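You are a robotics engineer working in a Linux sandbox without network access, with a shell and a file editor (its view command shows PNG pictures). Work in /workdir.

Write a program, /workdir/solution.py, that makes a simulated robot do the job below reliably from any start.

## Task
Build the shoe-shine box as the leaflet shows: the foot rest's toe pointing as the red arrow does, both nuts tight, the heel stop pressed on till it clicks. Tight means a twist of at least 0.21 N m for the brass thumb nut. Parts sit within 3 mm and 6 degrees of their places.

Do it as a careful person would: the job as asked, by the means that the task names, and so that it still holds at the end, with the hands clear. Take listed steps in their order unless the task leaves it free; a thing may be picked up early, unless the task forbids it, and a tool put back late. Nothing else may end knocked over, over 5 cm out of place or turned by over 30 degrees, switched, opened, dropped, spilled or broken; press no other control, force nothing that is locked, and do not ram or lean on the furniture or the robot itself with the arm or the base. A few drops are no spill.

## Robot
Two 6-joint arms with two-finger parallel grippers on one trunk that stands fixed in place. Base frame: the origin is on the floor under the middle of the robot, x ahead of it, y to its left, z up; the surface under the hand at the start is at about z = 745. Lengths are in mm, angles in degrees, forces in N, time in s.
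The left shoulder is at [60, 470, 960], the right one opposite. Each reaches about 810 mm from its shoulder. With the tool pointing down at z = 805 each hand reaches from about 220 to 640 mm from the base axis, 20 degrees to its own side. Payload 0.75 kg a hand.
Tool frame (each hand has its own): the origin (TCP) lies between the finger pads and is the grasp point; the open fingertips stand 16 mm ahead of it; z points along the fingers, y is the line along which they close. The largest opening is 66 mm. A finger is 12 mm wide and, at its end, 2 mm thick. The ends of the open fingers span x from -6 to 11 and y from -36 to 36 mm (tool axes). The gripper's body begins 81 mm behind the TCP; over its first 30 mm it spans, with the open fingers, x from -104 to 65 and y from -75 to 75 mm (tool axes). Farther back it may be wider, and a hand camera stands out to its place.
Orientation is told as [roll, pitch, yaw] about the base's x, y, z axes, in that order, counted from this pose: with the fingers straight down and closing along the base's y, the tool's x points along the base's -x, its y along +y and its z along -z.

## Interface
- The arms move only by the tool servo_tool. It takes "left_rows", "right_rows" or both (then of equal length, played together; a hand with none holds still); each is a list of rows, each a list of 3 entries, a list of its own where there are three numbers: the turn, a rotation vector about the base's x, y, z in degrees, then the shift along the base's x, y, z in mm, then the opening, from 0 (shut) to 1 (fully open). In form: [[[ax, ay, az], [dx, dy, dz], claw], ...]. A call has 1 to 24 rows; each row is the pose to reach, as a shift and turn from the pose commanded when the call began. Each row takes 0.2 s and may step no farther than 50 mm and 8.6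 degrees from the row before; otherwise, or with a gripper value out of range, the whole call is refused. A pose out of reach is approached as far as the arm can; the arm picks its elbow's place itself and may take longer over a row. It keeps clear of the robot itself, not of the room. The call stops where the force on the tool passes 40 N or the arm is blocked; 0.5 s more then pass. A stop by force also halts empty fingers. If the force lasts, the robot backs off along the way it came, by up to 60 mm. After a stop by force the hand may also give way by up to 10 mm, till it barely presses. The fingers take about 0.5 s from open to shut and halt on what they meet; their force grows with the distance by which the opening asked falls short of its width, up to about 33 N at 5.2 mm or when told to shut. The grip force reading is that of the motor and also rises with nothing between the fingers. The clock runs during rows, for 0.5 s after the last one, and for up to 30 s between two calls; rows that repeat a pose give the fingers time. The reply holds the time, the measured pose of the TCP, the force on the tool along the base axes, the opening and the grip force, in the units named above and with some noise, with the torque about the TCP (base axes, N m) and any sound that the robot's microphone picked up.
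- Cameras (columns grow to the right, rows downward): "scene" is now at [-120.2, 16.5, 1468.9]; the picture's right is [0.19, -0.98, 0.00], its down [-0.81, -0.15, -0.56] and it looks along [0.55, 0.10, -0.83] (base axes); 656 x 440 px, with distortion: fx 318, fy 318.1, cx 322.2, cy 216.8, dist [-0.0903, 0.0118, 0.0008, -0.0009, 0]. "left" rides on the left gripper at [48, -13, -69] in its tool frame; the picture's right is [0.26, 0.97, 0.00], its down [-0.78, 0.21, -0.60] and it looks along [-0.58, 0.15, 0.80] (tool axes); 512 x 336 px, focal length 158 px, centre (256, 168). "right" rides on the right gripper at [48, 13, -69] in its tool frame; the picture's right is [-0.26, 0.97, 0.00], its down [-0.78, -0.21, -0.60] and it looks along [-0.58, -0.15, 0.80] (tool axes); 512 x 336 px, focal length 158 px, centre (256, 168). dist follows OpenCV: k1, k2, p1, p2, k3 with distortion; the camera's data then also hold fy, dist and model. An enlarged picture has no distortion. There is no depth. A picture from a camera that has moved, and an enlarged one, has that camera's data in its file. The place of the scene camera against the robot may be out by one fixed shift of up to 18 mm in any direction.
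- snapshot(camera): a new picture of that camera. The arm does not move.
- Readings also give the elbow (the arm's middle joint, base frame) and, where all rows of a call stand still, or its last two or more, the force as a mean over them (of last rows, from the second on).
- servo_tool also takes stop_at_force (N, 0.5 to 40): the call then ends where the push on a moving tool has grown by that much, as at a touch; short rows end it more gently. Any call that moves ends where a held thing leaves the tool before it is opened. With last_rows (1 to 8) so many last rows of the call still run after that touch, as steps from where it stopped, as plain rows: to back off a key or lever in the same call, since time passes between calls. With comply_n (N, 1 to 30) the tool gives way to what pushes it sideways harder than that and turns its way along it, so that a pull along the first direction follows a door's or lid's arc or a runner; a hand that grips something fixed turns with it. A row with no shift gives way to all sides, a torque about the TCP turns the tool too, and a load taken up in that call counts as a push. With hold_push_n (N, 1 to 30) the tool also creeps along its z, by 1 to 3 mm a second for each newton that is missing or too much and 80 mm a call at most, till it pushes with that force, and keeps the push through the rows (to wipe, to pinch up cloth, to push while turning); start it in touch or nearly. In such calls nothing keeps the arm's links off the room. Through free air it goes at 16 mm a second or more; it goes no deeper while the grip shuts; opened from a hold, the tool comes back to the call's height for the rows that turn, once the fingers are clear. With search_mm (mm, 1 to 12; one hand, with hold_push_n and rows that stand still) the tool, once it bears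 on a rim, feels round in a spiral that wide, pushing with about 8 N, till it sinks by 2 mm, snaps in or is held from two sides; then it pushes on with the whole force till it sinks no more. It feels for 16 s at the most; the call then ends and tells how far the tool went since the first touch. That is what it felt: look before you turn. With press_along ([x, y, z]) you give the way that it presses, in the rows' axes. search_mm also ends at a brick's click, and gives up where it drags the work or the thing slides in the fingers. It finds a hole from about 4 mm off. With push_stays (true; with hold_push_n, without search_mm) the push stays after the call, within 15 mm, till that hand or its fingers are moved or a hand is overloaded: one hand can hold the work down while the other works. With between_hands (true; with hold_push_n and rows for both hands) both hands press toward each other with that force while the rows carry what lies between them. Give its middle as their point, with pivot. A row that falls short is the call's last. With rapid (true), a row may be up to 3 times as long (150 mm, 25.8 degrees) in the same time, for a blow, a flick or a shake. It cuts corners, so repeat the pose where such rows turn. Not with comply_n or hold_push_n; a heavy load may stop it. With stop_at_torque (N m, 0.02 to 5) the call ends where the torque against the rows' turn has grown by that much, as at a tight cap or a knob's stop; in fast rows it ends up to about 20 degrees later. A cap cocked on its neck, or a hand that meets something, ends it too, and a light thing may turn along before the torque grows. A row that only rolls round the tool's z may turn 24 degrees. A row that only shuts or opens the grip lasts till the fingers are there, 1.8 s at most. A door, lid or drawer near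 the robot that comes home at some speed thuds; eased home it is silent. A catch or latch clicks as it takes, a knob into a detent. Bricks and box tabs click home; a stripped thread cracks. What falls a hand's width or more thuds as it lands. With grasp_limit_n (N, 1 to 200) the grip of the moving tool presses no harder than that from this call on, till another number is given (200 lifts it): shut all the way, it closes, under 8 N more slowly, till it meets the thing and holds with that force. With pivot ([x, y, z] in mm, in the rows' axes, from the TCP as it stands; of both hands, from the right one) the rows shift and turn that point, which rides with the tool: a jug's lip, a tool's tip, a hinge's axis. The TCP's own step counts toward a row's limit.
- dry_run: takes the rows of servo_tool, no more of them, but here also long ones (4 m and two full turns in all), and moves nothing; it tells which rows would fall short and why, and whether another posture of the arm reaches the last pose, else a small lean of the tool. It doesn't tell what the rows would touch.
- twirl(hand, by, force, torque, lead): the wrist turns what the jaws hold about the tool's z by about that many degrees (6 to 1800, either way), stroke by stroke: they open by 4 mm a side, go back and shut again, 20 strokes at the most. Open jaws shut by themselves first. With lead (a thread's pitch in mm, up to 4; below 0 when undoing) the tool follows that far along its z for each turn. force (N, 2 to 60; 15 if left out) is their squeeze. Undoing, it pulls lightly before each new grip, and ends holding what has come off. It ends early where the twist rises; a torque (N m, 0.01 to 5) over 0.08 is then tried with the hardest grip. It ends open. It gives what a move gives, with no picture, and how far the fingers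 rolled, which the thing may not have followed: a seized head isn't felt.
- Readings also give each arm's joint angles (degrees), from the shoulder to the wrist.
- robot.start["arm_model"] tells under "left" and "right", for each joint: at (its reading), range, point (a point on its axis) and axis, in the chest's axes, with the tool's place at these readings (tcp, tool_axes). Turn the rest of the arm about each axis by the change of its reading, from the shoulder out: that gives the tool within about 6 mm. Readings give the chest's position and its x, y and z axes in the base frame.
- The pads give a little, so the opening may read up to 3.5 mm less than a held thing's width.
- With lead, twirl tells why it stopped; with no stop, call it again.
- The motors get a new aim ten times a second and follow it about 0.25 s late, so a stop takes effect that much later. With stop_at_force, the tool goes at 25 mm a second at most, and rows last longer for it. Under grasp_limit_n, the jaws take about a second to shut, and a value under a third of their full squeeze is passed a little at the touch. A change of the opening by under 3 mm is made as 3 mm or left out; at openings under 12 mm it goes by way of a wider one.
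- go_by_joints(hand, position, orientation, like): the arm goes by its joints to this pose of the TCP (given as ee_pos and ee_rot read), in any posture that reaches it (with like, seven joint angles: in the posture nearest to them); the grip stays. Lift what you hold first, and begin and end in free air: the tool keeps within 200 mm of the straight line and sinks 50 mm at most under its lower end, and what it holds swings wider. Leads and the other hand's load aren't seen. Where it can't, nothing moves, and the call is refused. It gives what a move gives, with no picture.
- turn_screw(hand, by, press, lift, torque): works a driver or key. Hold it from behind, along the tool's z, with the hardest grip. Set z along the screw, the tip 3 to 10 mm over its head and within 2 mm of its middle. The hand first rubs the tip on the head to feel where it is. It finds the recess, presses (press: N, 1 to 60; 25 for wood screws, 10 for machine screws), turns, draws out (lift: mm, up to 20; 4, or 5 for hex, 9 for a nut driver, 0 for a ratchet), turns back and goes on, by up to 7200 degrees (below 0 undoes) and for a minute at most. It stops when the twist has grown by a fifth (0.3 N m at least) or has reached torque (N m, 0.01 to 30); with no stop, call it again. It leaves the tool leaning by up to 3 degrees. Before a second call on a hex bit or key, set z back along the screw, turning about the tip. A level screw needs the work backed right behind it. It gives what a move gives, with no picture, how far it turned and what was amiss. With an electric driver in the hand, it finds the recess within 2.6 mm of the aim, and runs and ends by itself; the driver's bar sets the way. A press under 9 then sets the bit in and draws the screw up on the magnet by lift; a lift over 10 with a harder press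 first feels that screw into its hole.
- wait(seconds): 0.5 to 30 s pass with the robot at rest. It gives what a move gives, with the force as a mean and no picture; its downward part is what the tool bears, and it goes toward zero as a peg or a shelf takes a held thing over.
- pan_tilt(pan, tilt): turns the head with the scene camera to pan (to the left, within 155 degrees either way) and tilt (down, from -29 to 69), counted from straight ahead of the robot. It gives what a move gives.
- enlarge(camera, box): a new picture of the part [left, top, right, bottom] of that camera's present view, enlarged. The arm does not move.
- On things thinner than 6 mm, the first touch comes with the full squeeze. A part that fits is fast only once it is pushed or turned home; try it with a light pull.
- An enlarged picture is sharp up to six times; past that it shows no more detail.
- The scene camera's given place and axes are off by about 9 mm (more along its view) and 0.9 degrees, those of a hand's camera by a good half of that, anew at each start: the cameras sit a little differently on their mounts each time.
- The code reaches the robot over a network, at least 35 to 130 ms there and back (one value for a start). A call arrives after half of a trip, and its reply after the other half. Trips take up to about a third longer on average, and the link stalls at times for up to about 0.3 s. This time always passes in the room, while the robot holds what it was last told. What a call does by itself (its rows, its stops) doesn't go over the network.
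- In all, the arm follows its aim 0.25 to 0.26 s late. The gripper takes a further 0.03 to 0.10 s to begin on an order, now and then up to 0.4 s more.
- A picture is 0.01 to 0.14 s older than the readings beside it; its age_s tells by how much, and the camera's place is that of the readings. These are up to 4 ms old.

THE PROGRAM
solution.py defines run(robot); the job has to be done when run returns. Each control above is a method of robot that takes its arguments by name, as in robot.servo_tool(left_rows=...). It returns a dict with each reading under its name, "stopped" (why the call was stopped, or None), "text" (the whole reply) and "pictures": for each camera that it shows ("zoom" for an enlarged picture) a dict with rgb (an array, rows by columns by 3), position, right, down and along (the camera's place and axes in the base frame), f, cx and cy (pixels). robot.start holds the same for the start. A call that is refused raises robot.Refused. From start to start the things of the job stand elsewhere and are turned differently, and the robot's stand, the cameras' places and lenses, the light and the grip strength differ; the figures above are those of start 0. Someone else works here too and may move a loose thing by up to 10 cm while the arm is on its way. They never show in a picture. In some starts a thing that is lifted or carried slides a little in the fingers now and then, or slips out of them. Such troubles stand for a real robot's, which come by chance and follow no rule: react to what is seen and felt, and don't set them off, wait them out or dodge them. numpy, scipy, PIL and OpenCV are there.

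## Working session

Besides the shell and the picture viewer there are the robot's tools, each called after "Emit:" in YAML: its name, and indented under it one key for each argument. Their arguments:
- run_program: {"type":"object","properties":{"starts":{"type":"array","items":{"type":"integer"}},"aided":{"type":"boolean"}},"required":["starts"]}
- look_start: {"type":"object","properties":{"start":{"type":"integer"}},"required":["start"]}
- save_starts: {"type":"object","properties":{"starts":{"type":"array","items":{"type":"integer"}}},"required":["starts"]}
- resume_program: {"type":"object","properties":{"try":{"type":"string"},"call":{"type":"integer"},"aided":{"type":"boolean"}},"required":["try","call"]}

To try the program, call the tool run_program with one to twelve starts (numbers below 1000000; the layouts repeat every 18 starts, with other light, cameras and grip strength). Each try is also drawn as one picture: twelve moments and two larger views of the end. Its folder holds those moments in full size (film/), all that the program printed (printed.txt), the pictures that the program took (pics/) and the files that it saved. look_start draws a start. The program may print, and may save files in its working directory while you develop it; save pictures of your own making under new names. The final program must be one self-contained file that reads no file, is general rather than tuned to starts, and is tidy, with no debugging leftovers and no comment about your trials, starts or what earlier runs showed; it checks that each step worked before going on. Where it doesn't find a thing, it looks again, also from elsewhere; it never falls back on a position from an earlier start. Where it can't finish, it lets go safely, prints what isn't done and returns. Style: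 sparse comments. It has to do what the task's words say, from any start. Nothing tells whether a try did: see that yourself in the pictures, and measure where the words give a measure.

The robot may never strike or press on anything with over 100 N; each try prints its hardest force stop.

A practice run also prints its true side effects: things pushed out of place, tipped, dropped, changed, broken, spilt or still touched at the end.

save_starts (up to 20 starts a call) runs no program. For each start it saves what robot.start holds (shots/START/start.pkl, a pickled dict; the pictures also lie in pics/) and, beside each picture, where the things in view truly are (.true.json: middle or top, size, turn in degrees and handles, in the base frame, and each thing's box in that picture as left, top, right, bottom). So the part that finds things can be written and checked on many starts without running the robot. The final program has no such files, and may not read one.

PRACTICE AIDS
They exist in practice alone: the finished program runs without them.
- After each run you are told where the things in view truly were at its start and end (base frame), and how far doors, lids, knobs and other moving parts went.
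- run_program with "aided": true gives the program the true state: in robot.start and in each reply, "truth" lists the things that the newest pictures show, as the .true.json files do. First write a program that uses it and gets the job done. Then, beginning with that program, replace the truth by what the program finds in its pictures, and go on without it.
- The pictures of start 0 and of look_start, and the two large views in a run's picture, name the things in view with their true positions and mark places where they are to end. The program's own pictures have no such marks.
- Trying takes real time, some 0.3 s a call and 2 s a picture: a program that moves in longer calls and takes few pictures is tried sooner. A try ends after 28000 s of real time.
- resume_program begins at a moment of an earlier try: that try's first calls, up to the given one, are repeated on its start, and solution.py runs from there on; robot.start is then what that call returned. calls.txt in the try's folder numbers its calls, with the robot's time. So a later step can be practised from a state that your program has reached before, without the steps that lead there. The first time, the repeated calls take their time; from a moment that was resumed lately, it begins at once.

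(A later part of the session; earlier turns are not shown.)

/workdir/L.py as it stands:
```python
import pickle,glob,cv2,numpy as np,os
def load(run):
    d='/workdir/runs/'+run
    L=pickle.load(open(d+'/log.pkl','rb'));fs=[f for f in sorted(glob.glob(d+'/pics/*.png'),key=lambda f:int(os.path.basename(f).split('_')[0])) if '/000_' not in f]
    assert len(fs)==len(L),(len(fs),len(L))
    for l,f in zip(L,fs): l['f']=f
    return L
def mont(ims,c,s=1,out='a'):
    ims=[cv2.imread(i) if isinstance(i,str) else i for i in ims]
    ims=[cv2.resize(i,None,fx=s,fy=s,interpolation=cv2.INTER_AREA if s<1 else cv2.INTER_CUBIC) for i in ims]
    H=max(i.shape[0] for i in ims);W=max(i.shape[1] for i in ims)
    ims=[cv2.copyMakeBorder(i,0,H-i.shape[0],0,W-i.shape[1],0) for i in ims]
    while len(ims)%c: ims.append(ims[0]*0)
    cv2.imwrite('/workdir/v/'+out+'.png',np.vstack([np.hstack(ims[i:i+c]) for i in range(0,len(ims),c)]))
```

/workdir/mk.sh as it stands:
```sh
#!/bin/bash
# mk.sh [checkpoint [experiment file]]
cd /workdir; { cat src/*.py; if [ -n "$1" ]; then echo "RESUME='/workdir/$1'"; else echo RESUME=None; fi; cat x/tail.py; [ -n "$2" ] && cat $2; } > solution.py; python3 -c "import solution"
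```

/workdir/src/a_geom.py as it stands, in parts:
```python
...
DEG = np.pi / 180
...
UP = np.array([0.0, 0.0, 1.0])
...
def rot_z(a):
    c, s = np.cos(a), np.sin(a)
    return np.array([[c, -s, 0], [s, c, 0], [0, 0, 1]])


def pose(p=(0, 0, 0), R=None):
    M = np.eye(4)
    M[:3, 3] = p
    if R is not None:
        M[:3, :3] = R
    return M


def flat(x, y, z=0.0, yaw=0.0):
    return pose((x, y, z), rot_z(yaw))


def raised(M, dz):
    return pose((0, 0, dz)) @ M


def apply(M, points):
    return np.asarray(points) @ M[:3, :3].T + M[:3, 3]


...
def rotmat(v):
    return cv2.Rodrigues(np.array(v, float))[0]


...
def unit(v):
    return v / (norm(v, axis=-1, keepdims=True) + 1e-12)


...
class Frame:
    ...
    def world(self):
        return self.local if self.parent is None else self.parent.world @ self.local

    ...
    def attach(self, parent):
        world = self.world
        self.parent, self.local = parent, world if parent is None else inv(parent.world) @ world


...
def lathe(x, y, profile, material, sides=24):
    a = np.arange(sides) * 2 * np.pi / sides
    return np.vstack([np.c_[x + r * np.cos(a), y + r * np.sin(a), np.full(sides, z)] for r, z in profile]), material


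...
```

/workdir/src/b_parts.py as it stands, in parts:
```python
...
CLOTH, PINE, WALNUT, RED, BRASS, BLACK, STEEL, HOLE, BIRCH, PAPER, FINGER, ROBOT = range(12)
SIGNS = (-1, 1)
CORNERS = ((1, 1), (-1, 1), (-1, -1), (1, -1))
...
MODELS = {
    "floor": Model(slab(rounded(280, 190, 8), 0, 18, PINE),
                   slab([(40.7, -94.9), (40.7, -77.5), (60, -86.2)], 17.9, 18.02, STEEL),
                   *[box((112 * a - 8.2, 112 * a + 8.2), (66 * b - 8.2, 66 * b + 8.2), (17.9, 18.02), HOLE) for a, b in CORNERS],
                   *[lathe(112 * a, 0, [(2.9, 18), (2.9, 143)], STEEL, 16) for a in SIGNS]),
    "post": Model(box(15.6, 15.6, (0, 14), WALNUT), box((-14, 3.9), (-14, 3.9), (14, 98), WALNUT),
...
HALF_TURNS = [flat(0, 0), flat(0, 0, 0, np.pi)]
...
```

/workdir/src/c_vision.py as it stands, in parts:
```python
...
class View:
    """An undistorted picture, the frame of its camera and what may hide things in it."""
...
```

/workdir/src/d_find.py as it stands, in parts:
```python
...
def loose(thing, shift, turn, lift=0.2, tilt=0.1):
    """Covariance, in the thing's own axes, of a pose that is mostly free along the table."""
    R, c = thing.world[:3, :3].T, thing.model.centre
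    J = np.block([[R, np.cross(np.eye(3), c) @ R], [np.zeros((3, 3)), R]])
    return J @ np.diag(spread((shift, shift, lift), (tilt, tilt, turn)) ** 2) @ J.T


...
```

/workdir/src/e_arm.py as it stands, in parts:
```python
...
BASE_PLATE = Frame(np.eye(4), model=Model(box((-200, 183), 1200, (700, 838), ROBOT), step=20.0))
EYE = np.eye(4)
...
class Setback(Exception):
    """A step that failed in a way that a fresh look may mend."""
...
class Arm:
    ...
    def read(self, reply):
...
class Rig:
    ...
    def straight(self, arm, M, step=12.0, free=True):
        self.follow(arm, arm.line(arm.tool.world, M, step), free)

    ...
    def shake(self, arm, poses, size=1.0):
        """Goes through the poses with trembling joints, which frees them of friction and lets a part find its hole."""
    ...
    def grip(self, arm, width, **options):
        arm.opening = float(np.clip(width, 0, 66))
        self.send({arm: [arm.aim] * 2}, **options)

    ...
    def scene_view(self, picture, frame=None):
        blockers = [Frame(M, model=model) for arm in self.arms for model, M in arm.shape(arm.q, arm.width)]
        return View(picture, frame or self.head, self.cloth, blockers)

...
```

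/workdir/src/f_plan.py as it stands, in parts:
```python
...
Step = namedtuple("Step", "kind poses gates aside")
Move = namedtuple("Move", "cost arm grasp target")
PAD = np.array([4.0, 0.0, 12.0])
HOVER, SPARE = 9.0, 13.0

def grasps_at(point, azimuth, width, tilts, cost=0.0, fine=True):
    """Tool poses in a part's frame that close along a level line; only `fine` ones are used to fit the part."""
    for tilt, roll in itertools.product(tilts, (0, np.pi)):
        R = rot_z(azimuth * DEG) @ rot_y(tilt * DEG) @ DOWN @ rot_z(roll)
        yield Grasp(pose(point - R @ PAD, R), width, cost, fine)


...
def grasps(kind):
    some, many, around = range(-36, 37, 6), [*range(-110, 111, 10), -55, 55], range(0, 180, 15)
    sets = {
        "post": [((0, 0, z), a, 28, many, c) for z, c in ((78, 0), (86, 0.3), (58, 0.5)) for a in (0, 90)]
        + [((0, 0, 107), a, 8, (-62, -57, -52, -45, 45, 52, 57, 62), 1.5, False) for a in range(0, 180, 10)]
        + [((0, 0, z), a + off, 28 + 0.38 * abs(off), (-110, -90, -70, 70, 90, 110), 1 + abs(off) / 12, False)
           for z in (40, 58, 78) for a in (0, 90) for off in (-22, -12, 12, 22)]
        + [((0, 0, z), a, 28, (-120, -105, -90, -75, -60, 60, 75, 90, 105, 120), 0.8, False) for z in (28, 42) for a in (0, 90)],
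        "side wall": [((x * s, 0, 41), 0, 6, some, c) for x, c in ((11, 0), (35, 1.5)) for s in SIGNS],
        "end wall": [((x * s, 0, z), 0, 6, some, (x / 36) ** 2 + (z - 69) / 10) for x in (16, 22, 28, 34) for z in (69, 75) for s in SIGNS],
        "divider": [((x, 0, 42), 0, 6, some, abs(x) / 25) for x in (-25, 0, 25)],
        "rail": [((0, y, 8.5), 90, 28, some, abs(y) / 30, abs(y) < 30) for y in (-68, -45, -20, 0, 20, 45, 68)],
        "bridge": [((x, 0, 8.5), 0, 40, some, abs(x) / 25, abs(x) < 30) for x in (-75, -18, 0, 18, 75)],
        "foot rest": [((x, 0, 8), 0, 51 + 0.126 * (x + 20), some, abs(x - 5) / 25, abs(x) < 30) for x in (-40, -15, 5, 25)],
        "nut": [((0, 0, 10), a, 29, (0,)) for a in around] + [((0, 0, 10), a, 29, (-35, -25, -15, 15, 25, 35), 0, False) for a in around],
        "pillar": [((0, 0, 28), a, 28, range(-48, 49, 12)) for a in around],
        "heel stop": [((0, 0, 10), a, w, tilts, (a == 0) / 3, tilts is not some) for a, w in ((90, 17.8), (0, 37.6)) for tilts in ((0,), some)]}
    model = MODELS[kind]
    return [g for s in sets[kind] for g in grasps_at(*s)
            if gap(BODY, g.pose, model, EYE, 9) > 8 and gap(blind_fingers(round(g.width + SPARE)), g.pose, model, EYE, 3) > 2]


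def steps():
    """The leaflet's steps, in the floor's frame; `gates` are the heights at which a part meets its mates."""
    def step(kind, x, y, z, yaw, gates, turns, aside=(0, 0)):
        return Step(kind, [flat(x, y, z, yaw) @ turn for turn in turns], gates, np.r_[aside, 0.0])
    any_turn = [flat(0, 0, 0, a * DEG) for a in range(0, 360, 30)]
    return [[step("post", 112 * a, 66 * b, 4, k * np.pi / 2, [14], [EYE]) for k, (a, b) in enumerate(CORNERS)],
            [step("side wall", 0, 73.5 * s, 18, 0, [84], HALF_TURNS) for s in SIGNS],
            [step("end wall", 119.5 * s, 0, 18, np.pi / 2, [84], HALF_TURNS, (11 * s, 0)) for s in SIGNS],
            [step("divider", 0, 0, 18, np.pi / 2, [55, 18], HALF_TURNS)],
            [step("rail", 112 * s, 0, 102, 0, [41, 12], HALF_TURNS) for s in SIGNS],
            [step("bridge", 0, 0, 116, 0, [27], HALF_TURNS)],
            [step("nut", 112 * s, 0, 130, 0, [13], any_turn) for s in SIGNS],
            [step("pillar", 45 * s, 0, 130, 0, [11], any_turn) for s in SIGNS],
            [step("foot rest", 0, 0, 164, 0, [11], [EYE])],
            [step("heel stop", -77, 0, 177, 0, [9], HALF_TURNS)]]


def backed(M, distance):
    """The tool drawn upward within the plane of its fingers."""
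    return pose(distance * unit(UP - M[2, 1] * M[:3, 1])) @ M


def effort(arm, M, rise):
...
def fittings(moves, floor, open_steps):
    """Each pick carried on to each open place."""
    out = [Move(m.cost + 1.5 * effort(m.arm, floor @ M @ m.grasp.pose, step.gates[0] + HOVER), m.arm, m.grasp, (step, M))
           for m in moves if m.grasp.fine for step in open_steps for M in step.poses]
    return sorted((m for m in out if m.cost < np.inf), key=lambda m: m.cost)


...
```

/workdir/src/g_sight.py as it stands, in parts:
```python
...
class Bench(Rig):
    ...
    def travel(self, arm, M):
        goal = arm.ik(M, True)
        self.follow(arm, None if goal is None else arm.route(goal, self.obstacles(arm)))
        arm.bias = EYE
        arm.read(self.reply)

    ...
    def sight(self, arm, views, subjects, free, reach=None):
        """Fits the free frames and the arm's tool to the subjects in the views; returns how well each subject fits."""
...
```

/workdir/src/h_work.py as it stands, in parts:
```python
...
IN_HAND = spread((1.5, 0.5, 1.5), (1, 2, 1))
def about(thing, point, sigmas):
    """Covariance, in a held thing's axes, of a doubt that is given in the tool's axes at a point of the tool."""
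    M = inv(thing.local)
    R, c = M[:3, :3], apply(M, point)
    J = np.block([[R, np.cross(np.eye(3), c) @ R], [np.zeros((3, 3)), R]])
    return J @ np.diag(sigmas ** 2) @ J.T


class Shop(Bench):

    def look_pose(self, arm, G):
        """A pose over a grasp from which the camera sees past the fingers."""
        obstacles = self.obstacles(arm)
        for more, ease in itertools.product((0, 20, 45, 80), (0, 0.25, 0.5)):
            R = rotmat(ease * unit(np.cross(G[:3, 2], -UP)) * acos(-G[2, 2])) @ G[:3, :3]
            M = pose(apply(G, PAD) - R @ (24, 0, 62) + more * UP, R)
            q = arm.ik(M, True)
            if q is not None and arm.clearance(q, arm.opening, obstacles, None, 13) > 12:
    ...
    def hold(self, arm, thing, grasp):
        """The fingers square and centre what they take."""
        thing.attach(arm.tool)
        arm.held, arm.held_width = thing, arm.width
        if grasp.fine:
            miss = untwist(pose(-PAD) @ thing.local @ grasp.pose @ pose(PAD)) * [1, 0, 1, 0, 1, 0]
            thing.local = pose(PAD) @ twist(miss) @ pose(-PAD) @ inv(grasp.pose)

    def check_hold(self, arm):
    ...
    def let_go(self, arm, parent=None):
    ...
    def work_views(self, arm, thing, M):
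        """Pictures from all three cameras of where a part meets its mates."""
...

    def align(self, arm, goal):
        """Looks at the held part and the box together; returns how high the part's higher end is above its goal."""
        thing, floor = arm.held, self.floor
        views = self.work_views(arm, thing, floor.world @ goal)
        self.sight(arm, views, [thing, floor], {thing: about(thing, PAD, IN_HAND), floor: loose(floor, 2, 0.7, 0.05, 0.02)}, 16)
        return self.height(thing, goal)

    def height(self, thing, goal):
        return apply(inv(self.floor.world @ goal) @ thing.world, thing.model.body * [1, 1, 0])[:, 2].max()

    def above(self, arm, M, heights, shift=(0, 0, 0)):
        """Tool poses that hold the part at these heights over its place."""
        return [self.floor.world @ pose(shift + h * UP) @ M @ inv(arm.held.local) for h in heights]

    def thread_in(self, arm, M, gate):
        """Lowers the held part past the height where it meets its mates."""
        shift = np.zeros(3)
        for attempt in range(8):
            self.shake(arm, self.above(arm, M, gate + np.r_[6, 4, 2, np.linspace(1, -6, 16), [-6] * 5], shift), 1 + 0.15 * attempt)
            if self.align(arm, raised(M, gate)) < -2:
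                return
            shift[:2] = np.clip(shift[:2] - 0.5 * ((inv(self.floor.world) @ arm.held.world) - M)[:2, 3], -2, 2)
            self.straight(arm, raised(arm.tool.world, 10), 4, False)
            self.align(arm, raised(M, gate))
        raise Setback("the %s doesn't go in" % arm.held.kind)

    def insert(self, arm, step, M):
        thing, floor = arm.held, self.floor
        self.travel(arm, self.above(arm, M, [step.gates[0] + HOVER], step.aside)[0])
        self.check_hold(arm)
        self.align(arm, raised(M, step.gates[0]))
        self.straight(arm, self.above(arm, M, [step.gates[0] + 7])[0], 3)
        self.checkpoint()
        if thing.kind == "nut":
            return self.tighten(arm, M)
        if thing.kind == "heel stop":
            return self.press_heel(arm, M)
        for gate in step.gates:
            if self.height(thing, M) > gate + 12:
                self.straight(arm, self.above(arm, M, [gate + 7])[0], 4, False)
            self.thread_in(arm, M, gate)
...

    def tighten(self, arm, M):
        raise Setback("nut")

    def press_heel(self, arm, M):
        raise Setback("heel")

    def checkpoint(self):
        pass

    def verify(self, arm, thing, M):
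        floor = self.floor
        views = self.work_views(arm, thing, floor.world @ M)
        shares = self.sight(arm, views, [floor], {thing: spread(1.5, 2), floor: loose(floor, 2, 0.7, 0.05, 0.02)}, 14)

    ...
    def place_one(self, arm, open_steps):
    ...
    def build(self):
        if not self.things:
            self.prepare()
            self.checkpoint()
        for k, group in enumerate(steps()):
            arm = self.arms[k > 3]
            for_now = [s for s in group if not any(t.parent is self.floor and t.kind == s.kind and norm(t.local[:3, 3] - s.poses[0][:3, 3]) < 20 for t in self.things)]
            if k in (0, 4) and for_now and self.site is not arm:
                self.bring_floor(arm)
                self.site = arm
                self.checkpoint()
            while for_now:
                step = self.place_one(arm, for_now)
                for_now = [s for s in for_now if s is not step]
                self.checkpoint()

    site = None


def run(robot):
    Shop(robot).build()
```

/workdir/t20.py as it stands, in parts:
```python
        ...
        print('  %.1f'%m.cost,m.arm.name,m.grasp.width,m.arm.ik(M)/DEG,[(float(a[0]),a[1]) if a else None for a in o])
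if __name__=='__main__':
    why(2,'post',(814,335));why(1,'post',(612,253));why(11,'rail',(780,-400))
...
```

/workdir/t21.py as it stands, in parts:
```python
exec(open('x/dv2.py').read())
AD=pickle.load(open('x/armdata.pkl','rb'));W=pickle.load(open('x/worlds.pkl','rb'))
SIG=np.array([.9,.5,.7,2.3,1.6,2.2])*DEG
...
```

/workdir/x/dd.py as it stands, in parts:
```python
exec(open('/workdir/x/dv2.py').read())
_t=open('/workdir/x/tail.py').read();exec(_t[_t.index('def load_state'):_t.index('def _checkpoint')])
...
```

View /workdir/v/a.png

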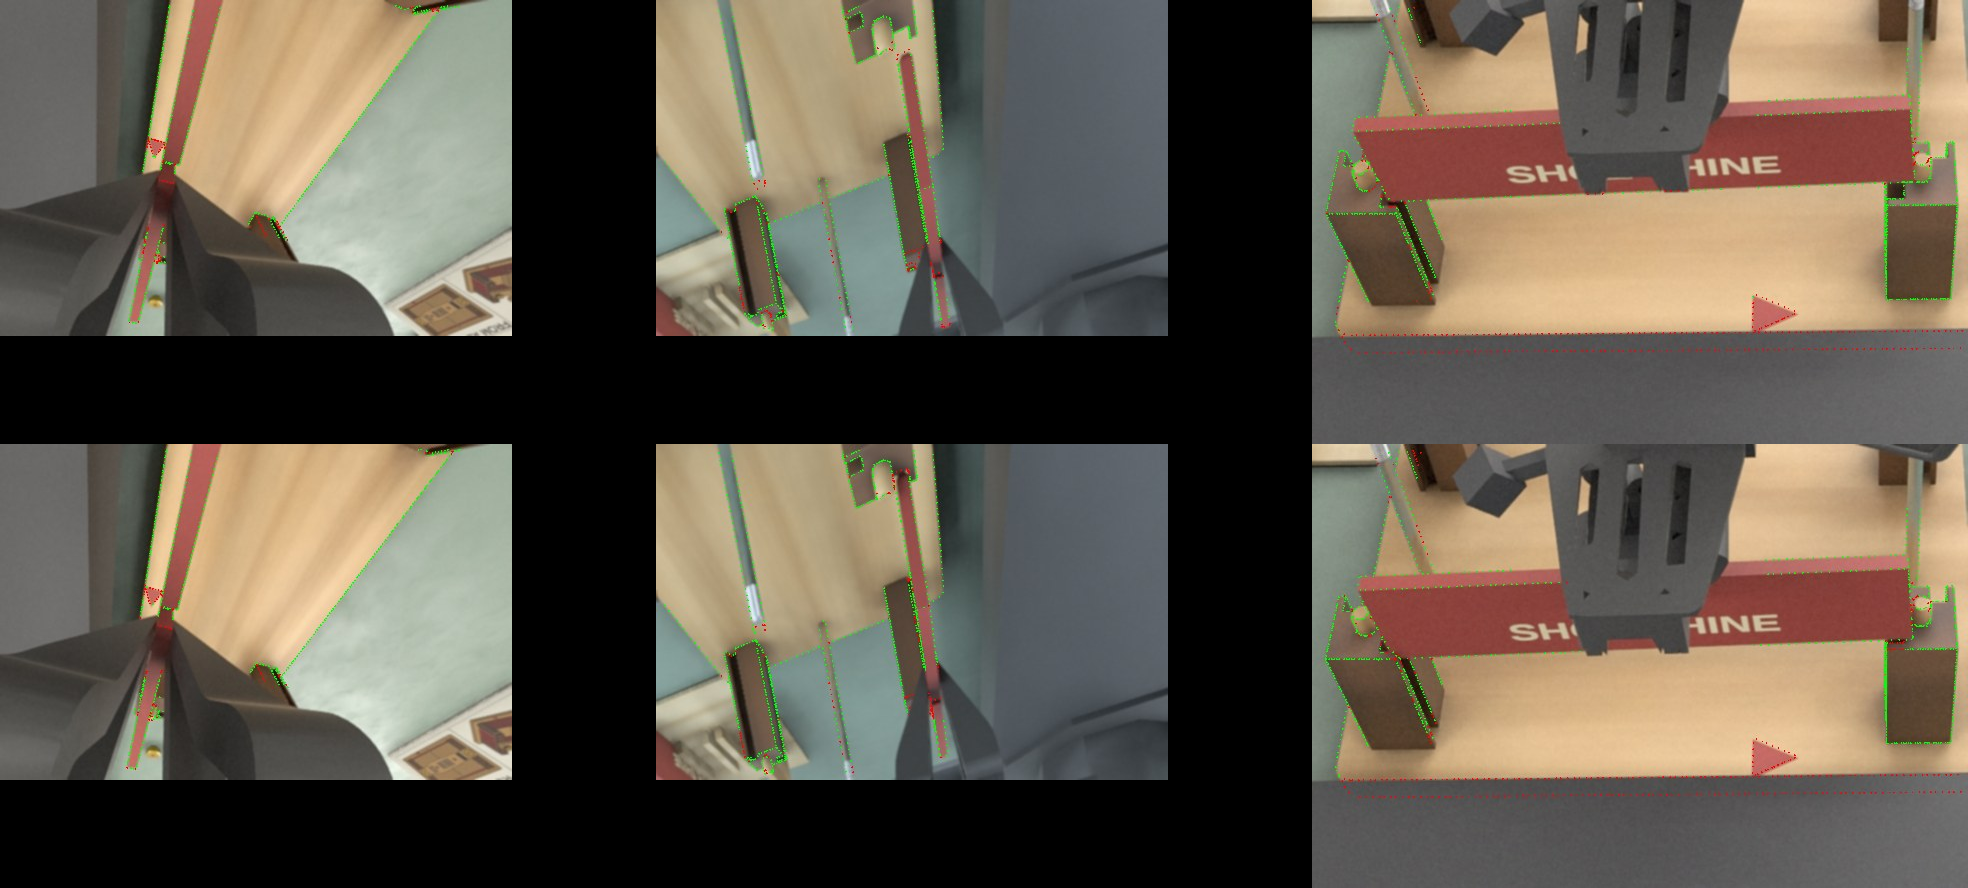

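```bash
cd /workdir; grep -v "fit#" runs/015_start0/log.txt | tail -32 | cut -c1-200; grep -n -B1 -A3 "left the tool" runs/015_start0/replies.txt | cut -c1-300; tail -30 runs/015_start0/calls.txt | cut -c1-150 | tail -8
```

```text
 253  approach L side wall(499.1 389.5 749.5 y89.6 t0.4) g(-15.0 -0.0 53.0 y0.0 t0.0) t358 c48
 254   inspect L side wall(499.1 389.5 749.5 y89.6 t0.4) t364 c48
 255    -> True
 255   -> True
 255  pick L side wall(499.7 390.3 750.2 y89.5 t0.2) g(-15.0 -0.0 53.0 y0.0 t0.0) t364 c48
 257     mv miss [-0.45  1.22 -1.42] [0.08 0.17 0.04] F [1.6 0.5 1.2] w 17.9
 260   STOPPED servo_tool stopped in row 7 (left hand): the held thing left the tool; the commanded pose is now the measured one
 260  Traceback (most recent call last):
  File "solution.py", line 1782, in run
    shop.build()
    ~~~~~~~~~~^^
  File "solution.py", line 1646, in build
    step = self.place_one(arm, for_now)
  File "solution.py", line 1629, in place_one
    self.pick(arm, thing, move.grasp)
    ~~~~~~~~~^^^^^^^^^^^^^^^^^^^^^^^^
  File "solution.py", line 1725, in g
    r = f(self, *a, **k)
  File "solution.py", line 1453, in pick
    self.follow(arm, [arm.ik(raised(arm.fk(arm.q), h), True) for h in np.r_[1, 4:height:6, height]], False)
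    ~~~~~~~~~~~^^^^^^^^^^^^^^^^^^^^^^^^^^^^^^^^^^^^^^^^^^^^^^^^^^^^^^^^^^^^^^^^^^^^^^^^^^^^^^^^^^^^^^^^^^^^
  File "solution.py", line 914, in follow
    self.send({arm: arm.aims(path)}, **options)
    ~~~~~~~~~^^^^^^^^^^^^^^^^^^^^^^^^^^^^^^^^^^
  File "solution.py", line 1741, in _send2
    try: _send(self, aims, **k)
         ~~~~~^^^^^^^^^^^^^^^^^
  File "solution.py", line 908, in send
    raise Setback("the %s arm was stopped: %s" % (" and ".join(a.name for a in tracks), self.reply["stopped"]))
<run_path>.Setback: the left arm was stopped: stopped in row 7 (left hand): the held thing left the tool; the commanded pose is now the measured one

 260  END t370 c48
2900-head pan, tilt: [0.0, 47.9]
2901:stopped in row 7 (left hand): the held thing left the tool; the commanded pose is now the measured one
253 358.0 s enlarge
254 363.6 s servo_tool
255 363.7 s enlarge
256 365.2 s servo_tool
257 366.6 s servo_tool
258 367.8 s servo_tool
259 368.6 s servo_tool
260 370.4 s servo_tool
```

View /workdir/runs/015_start0/film.png

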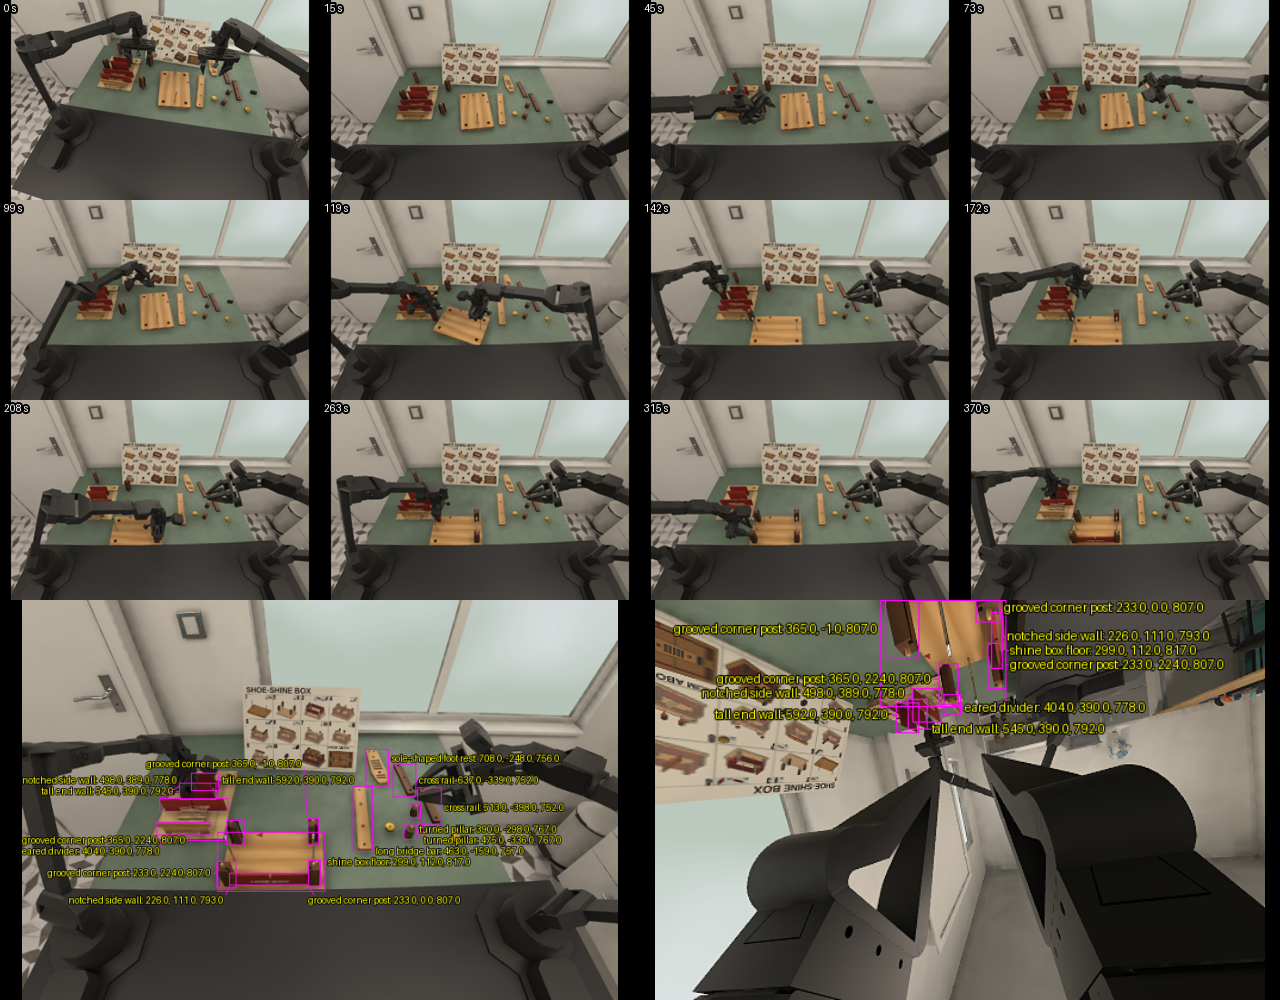

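```bash
cd /workdir; python3 - <<'E'
import re
def sub(f,a,b):
    s=open(f).read(); assert a in s,(f,a); open(f,'w').write(s.replace(a,b,1))
sub('src/b_parts.py','lathe(112 * a, 0, [(2.9, 18), (2.9, 143)], STEEL, 16)','lathe(112 * a, 0, [(2.9, 18), (2.9, 140), (2, 142)], STEEL, 16)')
sub('src/e_arm.py','return View(picture, frame or self.head, self.cloth, blockers)','return View(picture, frame or self.head, self.cloth, blockers + [BASE_PLATE])')
s=open('src/f_plan.py').read()
a=s.index('def steps():');b=s.index('def backed(')
s=s[:a]+'''def steps():
    """The leaflet's steps, in the floor's frame.

    A gate is a height at which a part meets its mates, with the place of one of its two ends and how far the mates give.
    """
    def step(kind, x, y, z, yaw, turns, *gates, aside=0):
        gates = [Gate(height, np.array([ex, ey, 0.0]), give) for height, ex, ey, give in gates]
        return Step(kind, [flat(x, y, z, yaw) @ turn for turn in turns], gates, np.array([aside, 0.0, 0.0]))
    any_turn = [flat(0, 0, 0, a * DEG) for a in range(0, 360, 30)]
    return [[step("post", 112 * a, 66 * b, 4, k * np.pi / 2, [EYE], (14, 0, 0, 0)) for k, (a, b) in enumerate(CORNERS)],
            [step("side wall", 0, 73.5 * s, 18, 0, HALF_TURNS, (84, 104, 0, 1.5)) for s in SIGNS],
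            [step("end wall", 119.5 * s, 0, 18, np.pi / 2, HALF_TURNS, (84, 58, 0, 1.2), aside=11 * s) for s in SIGNS],
            [step("divider", 0, 0, 18, np.pi / 2, HALF_TURNS, (55, 70, 0, 1.2), (18, 73, 0, 0))],
            [step("rail", 112 * s, 0, 102, 0, HALF_TURNS, (40, 0, 0, 0), (12, 0, 66, 0)) for s in SIGNS],
            [step("bridge", 0, 0, 116, 0, HALF_TURNS, (26, 112, 0, 0))],
            [step("nut", 112 * s, 0, 130, 0, any_turn, (12, 0, 0, 0)) for s in SIGNS],
            [step("pillar", 45 * s, 0, 130, 0, any_turn, (11, 0, 0, 0)) for s in SIGNS],
            [step("foot rest", 0, 0, 164, 0, [EYE], (11, 45, 0, 0))],
            [step("heel stop", -77, 0, 177, 0, HALF_TURNS, (9, 0, 0, 0))]]


'''+s[b:]
s=s.replace('Move = namedtuple','Gate = namedtuple("Gate", "height end give")\nMove = namedtuple').replace('step.gates[0] + HOVER','step.gates[0].height + HOVER')
s=s.replace('''[((0, 0, 10), a, 29, (0,)) for a in around] + [((0, 0, 10), a, 29, (-35, -25, -15, 15, 25, 35), 0, False) for a in around]''','''[((0, 0, 7.5), a, 29, (0,)) for a in around] + [((0, 0, 10), a, 29, (-35, -25, -15, 15, 25, 35), 0, False) for a in around]''')
s=s.replace('''def grasps_at(point, azimuth, width, tilts, cost=0.0, fine=True):''','''def grasps_at(pad, point, azimuth, width, tilts, cost=0.0, fine=True):''').replace('pose(point - R @ PAD, R), width','pose(point - R @ pad, R), width')
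s=s.replace('''    model = MODELS[kind]
    return [g for s in sets[kind] for g in grasps_at(*s)''','''    model, pad = MODELS[kind], PAD * [kind != "nut", 1, 1]
    return [g for s in sets[kind] for g in grasps_at(pad, *s)''')
open('src/f_plan.py','w').write(s)

s=open('src/h_work.py').read()
a=s.index('    def align(');b=s.index('    def tighten(')
s=s[:a]+'''    def align(self, arm, goal):
        """Looks at the held part and the box together; returns how high the part's higher end is above its goal."""
        thing, floor = arm.held, self.floor
        views = self.work_views(arm, thing, floor.world @ goal)
        self.sight(arm, views, [thing, floor], {thing: about(thing, PAD, IN_HAND), floor: loose(floor, 2, 0.7, 0.05, 0.02)}, 16)
        return self.height(thing, goal)

    def misses(self, thing, goal, points):
        return apply(inv(self.floor.world @ goal) @ thing.world, points) - points

    def height(self, thing, goal):
        return self.misses(thing, goal, thing.model.body * [1, 1, 0])[:, 2].max()

    def holding_at(self, arm, M):
        """The tool pose that holds the part at a pose in the floor's frame."""
        return self.floor.world @ M @ inv(arm.held.local)

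    def thread_in(self, arm, M, gate):
        """Lowers the held part past a gate, one end after the other, trying round the place where it is seen."""
        goal, trim, pushes = raised(M, gate.height), np.zeros(3), 0
        for attempt in range(14):
            ends = self.misses(arm.held, goal, np.array([gate.end, -gate.end]))
            if ends[:, 2].max() < -2.2:
                return
            k = ends[:, 2].argmin()
            low, high, end = ends[k], ends[1 - k], gate.end * (1 - 2 * k)
            along, lead = unit(end), min(0.11 * norm(end), 8) * (gate.give > 0)
            if attempt:
                trim = np.clip(trim - 0.4 * (high - aimed) * [1, 1, 0] - 0.4 * trim, -2.5, 2.5)
            aimed = trim + rot_z(2.4 * attempt)[:, 0] * min(0.5 * attempt ** 0.5, 1.6)
            sideways, push = aimed - along * (aimed @ along), along * gate.give * min(1 + 0.4 * pushes, 2.2)
            if low[2] < -1.8:
                pushes += 1
                keys = [(5, push - 4.5 * UP, push + sideways + 4 * UP), (14, push - 6 * UP, push + sideways - 6 * UP)]
            elif lead:
                back = sideways - along * gate.give
                keys = [(4, back + 4 * UP, back + (4 + lead) * UP), (11, back - 4 * UP, back + (lead - 4) * UP),
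                        (3, push - 4.5 * UP, push + sideways + 2 * UP), (10, push - 6 * UP, push + sideways - 6 * UP)]
            else:
                keys = [(4, aimed + 4 * UP, aimed + 4 * UP), (15, aimed - 6 * UP, aimed - 6 * UP)]
            way = [np.array([low, high])]
            for rows, *key in keys + [(5, *keys[-1][1:])]:
                way += list(np.linspace(way[-1], key, rows + 1)[1:])
            self.shake(arm, [self.holding_at(arm, goal @ askew(end, *pair)) for pair in way[1:]], 1 + 0.06 * attempt)
            self.align(arm, goal)
        if self.height(arm.held, goal) > -2:
            raise Setback("the %s doesn't go in" % arm.held.kind)

    def seat(self, arm, M):
        self.straight(arm, self.holding_at(arm, raised(M, -3)), 4, False)
        for attempt in range(5):
            height = self.align(arm, M)
            if height < 1.5:
                return
            heights = np.r_[np.linspace(max(height - 4, -3), -3 - attempt, 10), [-3 - attempt] * 6]
            self.shake(arm, [self.holding_at(arm, raised(M, h)) for h in heights])

    def insert(self, arm, step, M):
        thing, floor, top = arm.held, self.floor, step.gates[0].height
        self.travel(arm, self.holding_at(arm, pose(step.aside) @ raised(M, top + HOVER)))
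        self.check_hold(arm)
        self.align(arm, raised(M, top))
        if step.aside.any():
            self.straight(arm, self.holding_at(arm, raised(M, top + 7)), 3)
        self.checkpoint((step, M))
        if thing.kind == "nut":
            return self.tighten(arm, M)
        if thing.kind == "heel stop":
            return self.press_heel(arm, M)
        for gate in step.gates:
            if self.height(thing, M) > gate.height + 16:
                self.straight(arm, self.holding_at(arm, raised(M, gate.height + 6)), 4, False)
                self.align(arm, raised(M, gate.height))
            self.thread_in(arm, M, gate)
        self.seat(arm, M)
        self.let_go(arm, floor)
        self.verify(arm, thing, M)

'''+s[b:]
s=s.replace('''class Shop(Bench):
''','''def askew(end, a, b):
    """The pose that moves the points `end` and `-end` by a and b."""
    return pose((a + b) / 2, rotmat(np.cross(end, a - b) / (2 * end @ end + 1e-9)))


class Shop(Bench):
''')
s=s.replace('def checkpoint(self):','def checkpoint(self, extra=None):')
s=s.replace('''        thing.attach(arm.tool)
        arm.held, arm.held_width''','''        arm.origin = thing.parent, thing.local
        thing.attach(arm.tool)
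        arm.held, arm.held_width''')
s=s.replace('''            while for_now:
                step = self.place_one(arm, for_now)
''','''            while for_now:
                try:
                    step = self.place_one(arm, for_now)
                except Setback as e:
                    if "left the tool" not in str(e) and "missed" not in str(e):
                        raise
                    if arm.held:
                        thing = arm.held
                        self.let_go(arm)
                        thing.parent, thing.local = arm.origin
                    else:
                        self.grip(arm, 45)
                    continue
''')
open('src/h_work.py','w').write(s)
E
./mk.sh; sed -n 1,12p src/a_geom.py >/dev/null; free -m
```

```text
               total        used        free      shared  buff/cache   available
Mem:            3984         371        3501          13         335        3612
Swap:              0           0           0
```

```bash
cd /workdir; export OMP_NUM_THREADS=1 OPENBLAS_NUM_THREADS=1; (python3 t19.py 0 1 2 3 4 5 6 7 8 > /tmp/a.txt 2>&1 &  python3 t19.py 9 10 11 12 13 14 15 16 17 > /tmp/b.txt 2>&1; wait); cat /tmp/a.txt /tmp/b.txt | cut -c1-600
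```

```text
0 F(302,110,90)[[30, 0]] c:pos(300,350) | poL1.2/29 F(302,-110,90)[[0, 0]] c:bri(500,-175) c:nut(300,-325) | foR1.4/29 17s
1 F(302,110,-90)[[0, 24]] c:pil(275,-350) c:post FAIL | [poL 1.2 t38 (550,200)] F(302,-110,-90)[[0, 0]] c:bri(500,-75) c:nut(550,-400) | 36s
2 F(302,80,-90)[[18, 18]] | [poL 1.3 t40 (600,550)] [poL 4.4 t57 (500,-75)] poR0.2/10 F(302,-110,-90)[[0, 0]] c:pil(300,-375) c:bri(500,-150) | [nuR 1.8 t34 (450,25)] nuL0.3/0 16s
3 F(302,130,-90)[[6, 42]] c:nut(325,375) | [poL 1.7 t39 (325,-100)] poR0.0/0 [poL 2.8 t55 (450,675)] post FAIL F(302,-110,-90)[[0, 0]] c:pil(300,-350) c:nut(425,-350) | raR1.1/29 brR1.0/24 nuL0.0/0 25s
4 F(302,110,-90)[[18, 18]] | [poL 3.2 t44 (600,600)] F(302,-110,-90)[[0, 0]] c:nut(425,-450) | piR1.4/36 foR0.7/24 7s
5 F(302,120,90)[[6, 54], [0, 36], [0, 12]] c:pos(275,-125) | poR0.1/0 poL1.2/29 F(302,-110,90)[[0, 0]] c:pil(300,-350) c:nut(400,-400) | foR1.0/29 9s
6 F(302,70,-90)[[18, 12]] c:pos(325,300) c:bri(300,-400) c:nut FAIL c:nut FAIL | [poL 3.7 t60 (600,525)] [poL 3.7 t51 (500,-100)] poR0.1/0 F(302,-110,-90)[[0, 0]] c:nut(500,-150) c:nut(575,-200) | 17s
7 F(302,150,-90)[[0, 36]] | [poL 1.3 t39 (600,675)] [poL 4.2 t56 (575,250)] post FAIL F(302,-110,-90)[[0, 0]] c:pil(425,-325) c:nut(525,-350) c:hee(325,-400) | raR1.8/29 [nuR 2.2 t15 (475,0)] [nuL 0.2 t14 (475,100)] nuL0.0/0 [piR 1.6 t48 (600,-275)] 23s
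8 F(302,110,90)[[0, 42]] | [poL 1.3 t39 (550,200)] [poL 2.4 t54 (575,625)] enL1.0/6 F(302,-110,90)[[0, 0]] c:pil(475,-300) c:nut(325,-350) c:nut(500,-225) | raR0.7/24 raR1.1/29 brR0.9/24 foR1.0/29 15s
9 NO FLOOR MOVE 0s
10 F(302,110,-90)[[0, 12]] c:nut(275,325) | poL1.0/29 poL1.0/29 [poL 1.8 t49 (525,150)] [poL 4.2 t56 (550,175)] F(302,-110,-90)[[0, 0]] c:bri(550,-125) c:hee(275,-325) | raR1.5/36 nuL0.0/0 20s
11 F(302,70,-90)[[18, 6]] c:pos(325,300) c:pil(275,-325) c:bri(575,-475) c:nut FAIL | [poL 1.4 t39 (600,525)] [poL 1.4 t29 (475,-25)] poR0.2/10 F(302,-110,-90)[[0, 0]] c:nut(500,-150) | rail FAIL [heR 0.2 t12 (625,-500)] 28s
12 F(302,90,-90)[[6, 18]] c:pos(300,325) c:post FAIL c:nut FAIL | poL1.1/29 poL1.9/40 [poL 2.1 t5 (475,-25)] poR0.2/10 F(302,-110,-90)[[0, 0]] c:nut(475,-75) | foR0.8/24 [heR 0.6 t24 (600,-500)] 31s
13 F(326,100,-90)[[0, 18]] c:nut FAIL | [poL 0.8 t19 (275,-125)] poR0.1/0 F(302,-110,-90)[[0, 0]] c:nut(375,-350) c:hee(275,-325) | raR1.6/36 [nuL 1.1 t35 (550,150)] nuL0.0/0 18s
14 F(302,110,-90)[[0, 12]] c:pos(525,575) | [poL 1.3 t39 (625,550)] [poL 3.5 t51 (525,125)] F(302,-110,-90)[[0, 0]] c:nut(300,-350) | 25s
15 F(326,70,82)[[12, 54], [0, 12]] c:pos(275,-125) c:bri(375,-325) | poR0.1/0 [poL 3.8 t51 (500,-100)] poR0.0/0 F(302,-110,90)[[0, 0]] c:hee(500,-125) c:nut(525,-200) | foR1.0/24 16s
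16 F(302,110,-90)[[0, 42]] | poL0.8/19 [poL 1.5 t34 (600,625)] F(302,-110,-90)[[0, 0]] c:pil(325,-400) c:foo(502,-223) c:nut(400,-450) | [brR 3.8 t24 (600,-325)] 18s
17 F(302,80,-90)[[12, 0]] | poL0.8/19 poL1.0/29 F(302,-110,-90)[[0, 0]] c:pil(275,-375) c:bri(525,-125) | [raR 3.0 t36 (475,125)] raL0.1/0 [nuR 0.7 t25 (350,-325)] [heR 0.5 t18 (575,-400)] 13s
```

```bash
cd /workdir; cat x/plot.py | head -30; cat > t25.py <<'E'
exec(open('x/dv2.py').read())
W=pickle.load(open('x/worlds.pkl','rb'))
COL={'floor':(120,200,240),'post':(20,40,110),'rack':(150,180,200),'leaflet':(230,230,230),'rail':(60,90,170),'bridge':(80,220,255),'foot rest':(0,160,255),'pillar':(160,60,160),'nut':(0,255,255),'heel stop':(0,0,0)}
def plot(T,table,txt,s=.3):
    im=np.full((int(900*s),int(1500*s),3),90,'u1');f=lambda p:np.c_[(800-p[:,1])*s,(1020-p[:,0])*s].round().astype('i4')
    cv2.fillConvexPoly(im,f(table),(120,150,120))
    for t in T:
        if t.kind in COL: cv2.fillConvexPoly(im,cv2.convexHull(f(apply(t.world,t.model.corners))),COL[t.kind])
        if t.kind=='post' and t.world[2,2]<.99: cv2.circle(im,tuple(f(t.world[None,:2,3])[0]),16,(0,0,255),1)
    for y in(470,-470):
        for r in(590,780): cv2.circle(im,tuple(f(np.array([[60,y]]))[0]),int(r*s),(255,255,255),1)
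    cv2.putText(im,txt,(3,14),0,.55,(0,255,255));return im
if __name__=='__main__': mont([plot([Frame(M,kind=k) for k,M in W[s][0]],W[s][1],str(s)) for s in range(18)],4)
E
python3 t25.py
```

```text
import cv2,numpy as np
def plot(series,title='',W=900,H=300):
    o=np.full((H,W,3),255,'u1');lo=min(np.min(s) for s in series);hi=max(np.max(s) for s in series)+1e-9
    cols=[(0,0,0),(0,0,255),(0,160,0),(255,0,0),(200,0,200),(0,170,220),(200,200,0),(128,128,128)]
    st=10**np.floor(np.log10((hi-lo)/2.5))
    for g in np.arange(np.ceil(lo/st)*st,hi,st):
        y=int(H-10-(g-lo)/(hi-lo)*(H-30));cv2.line(o,(40,y),(W,y),(225,225,225));cv2.putText(o,'%.3g'%g,(0,y+3),0,.33,(0,0,0))
    for s,c in zip(series,cols):
        P=np.c_[40+np.arange(len(s))*(W-50)/max(len(s)-1,1),H-10-(np.array(s)-lo)/(hi-lo)*(H-30)].astype('i4');cv2.polylines(o,[P],0,c,1,cv2.LINE_AA)
        for p in P: cv2.circle(o,tuple(p),2,c,-1)
    cv2.putText(o,title,(50,12),0,.45,(0,0,0));return o
```

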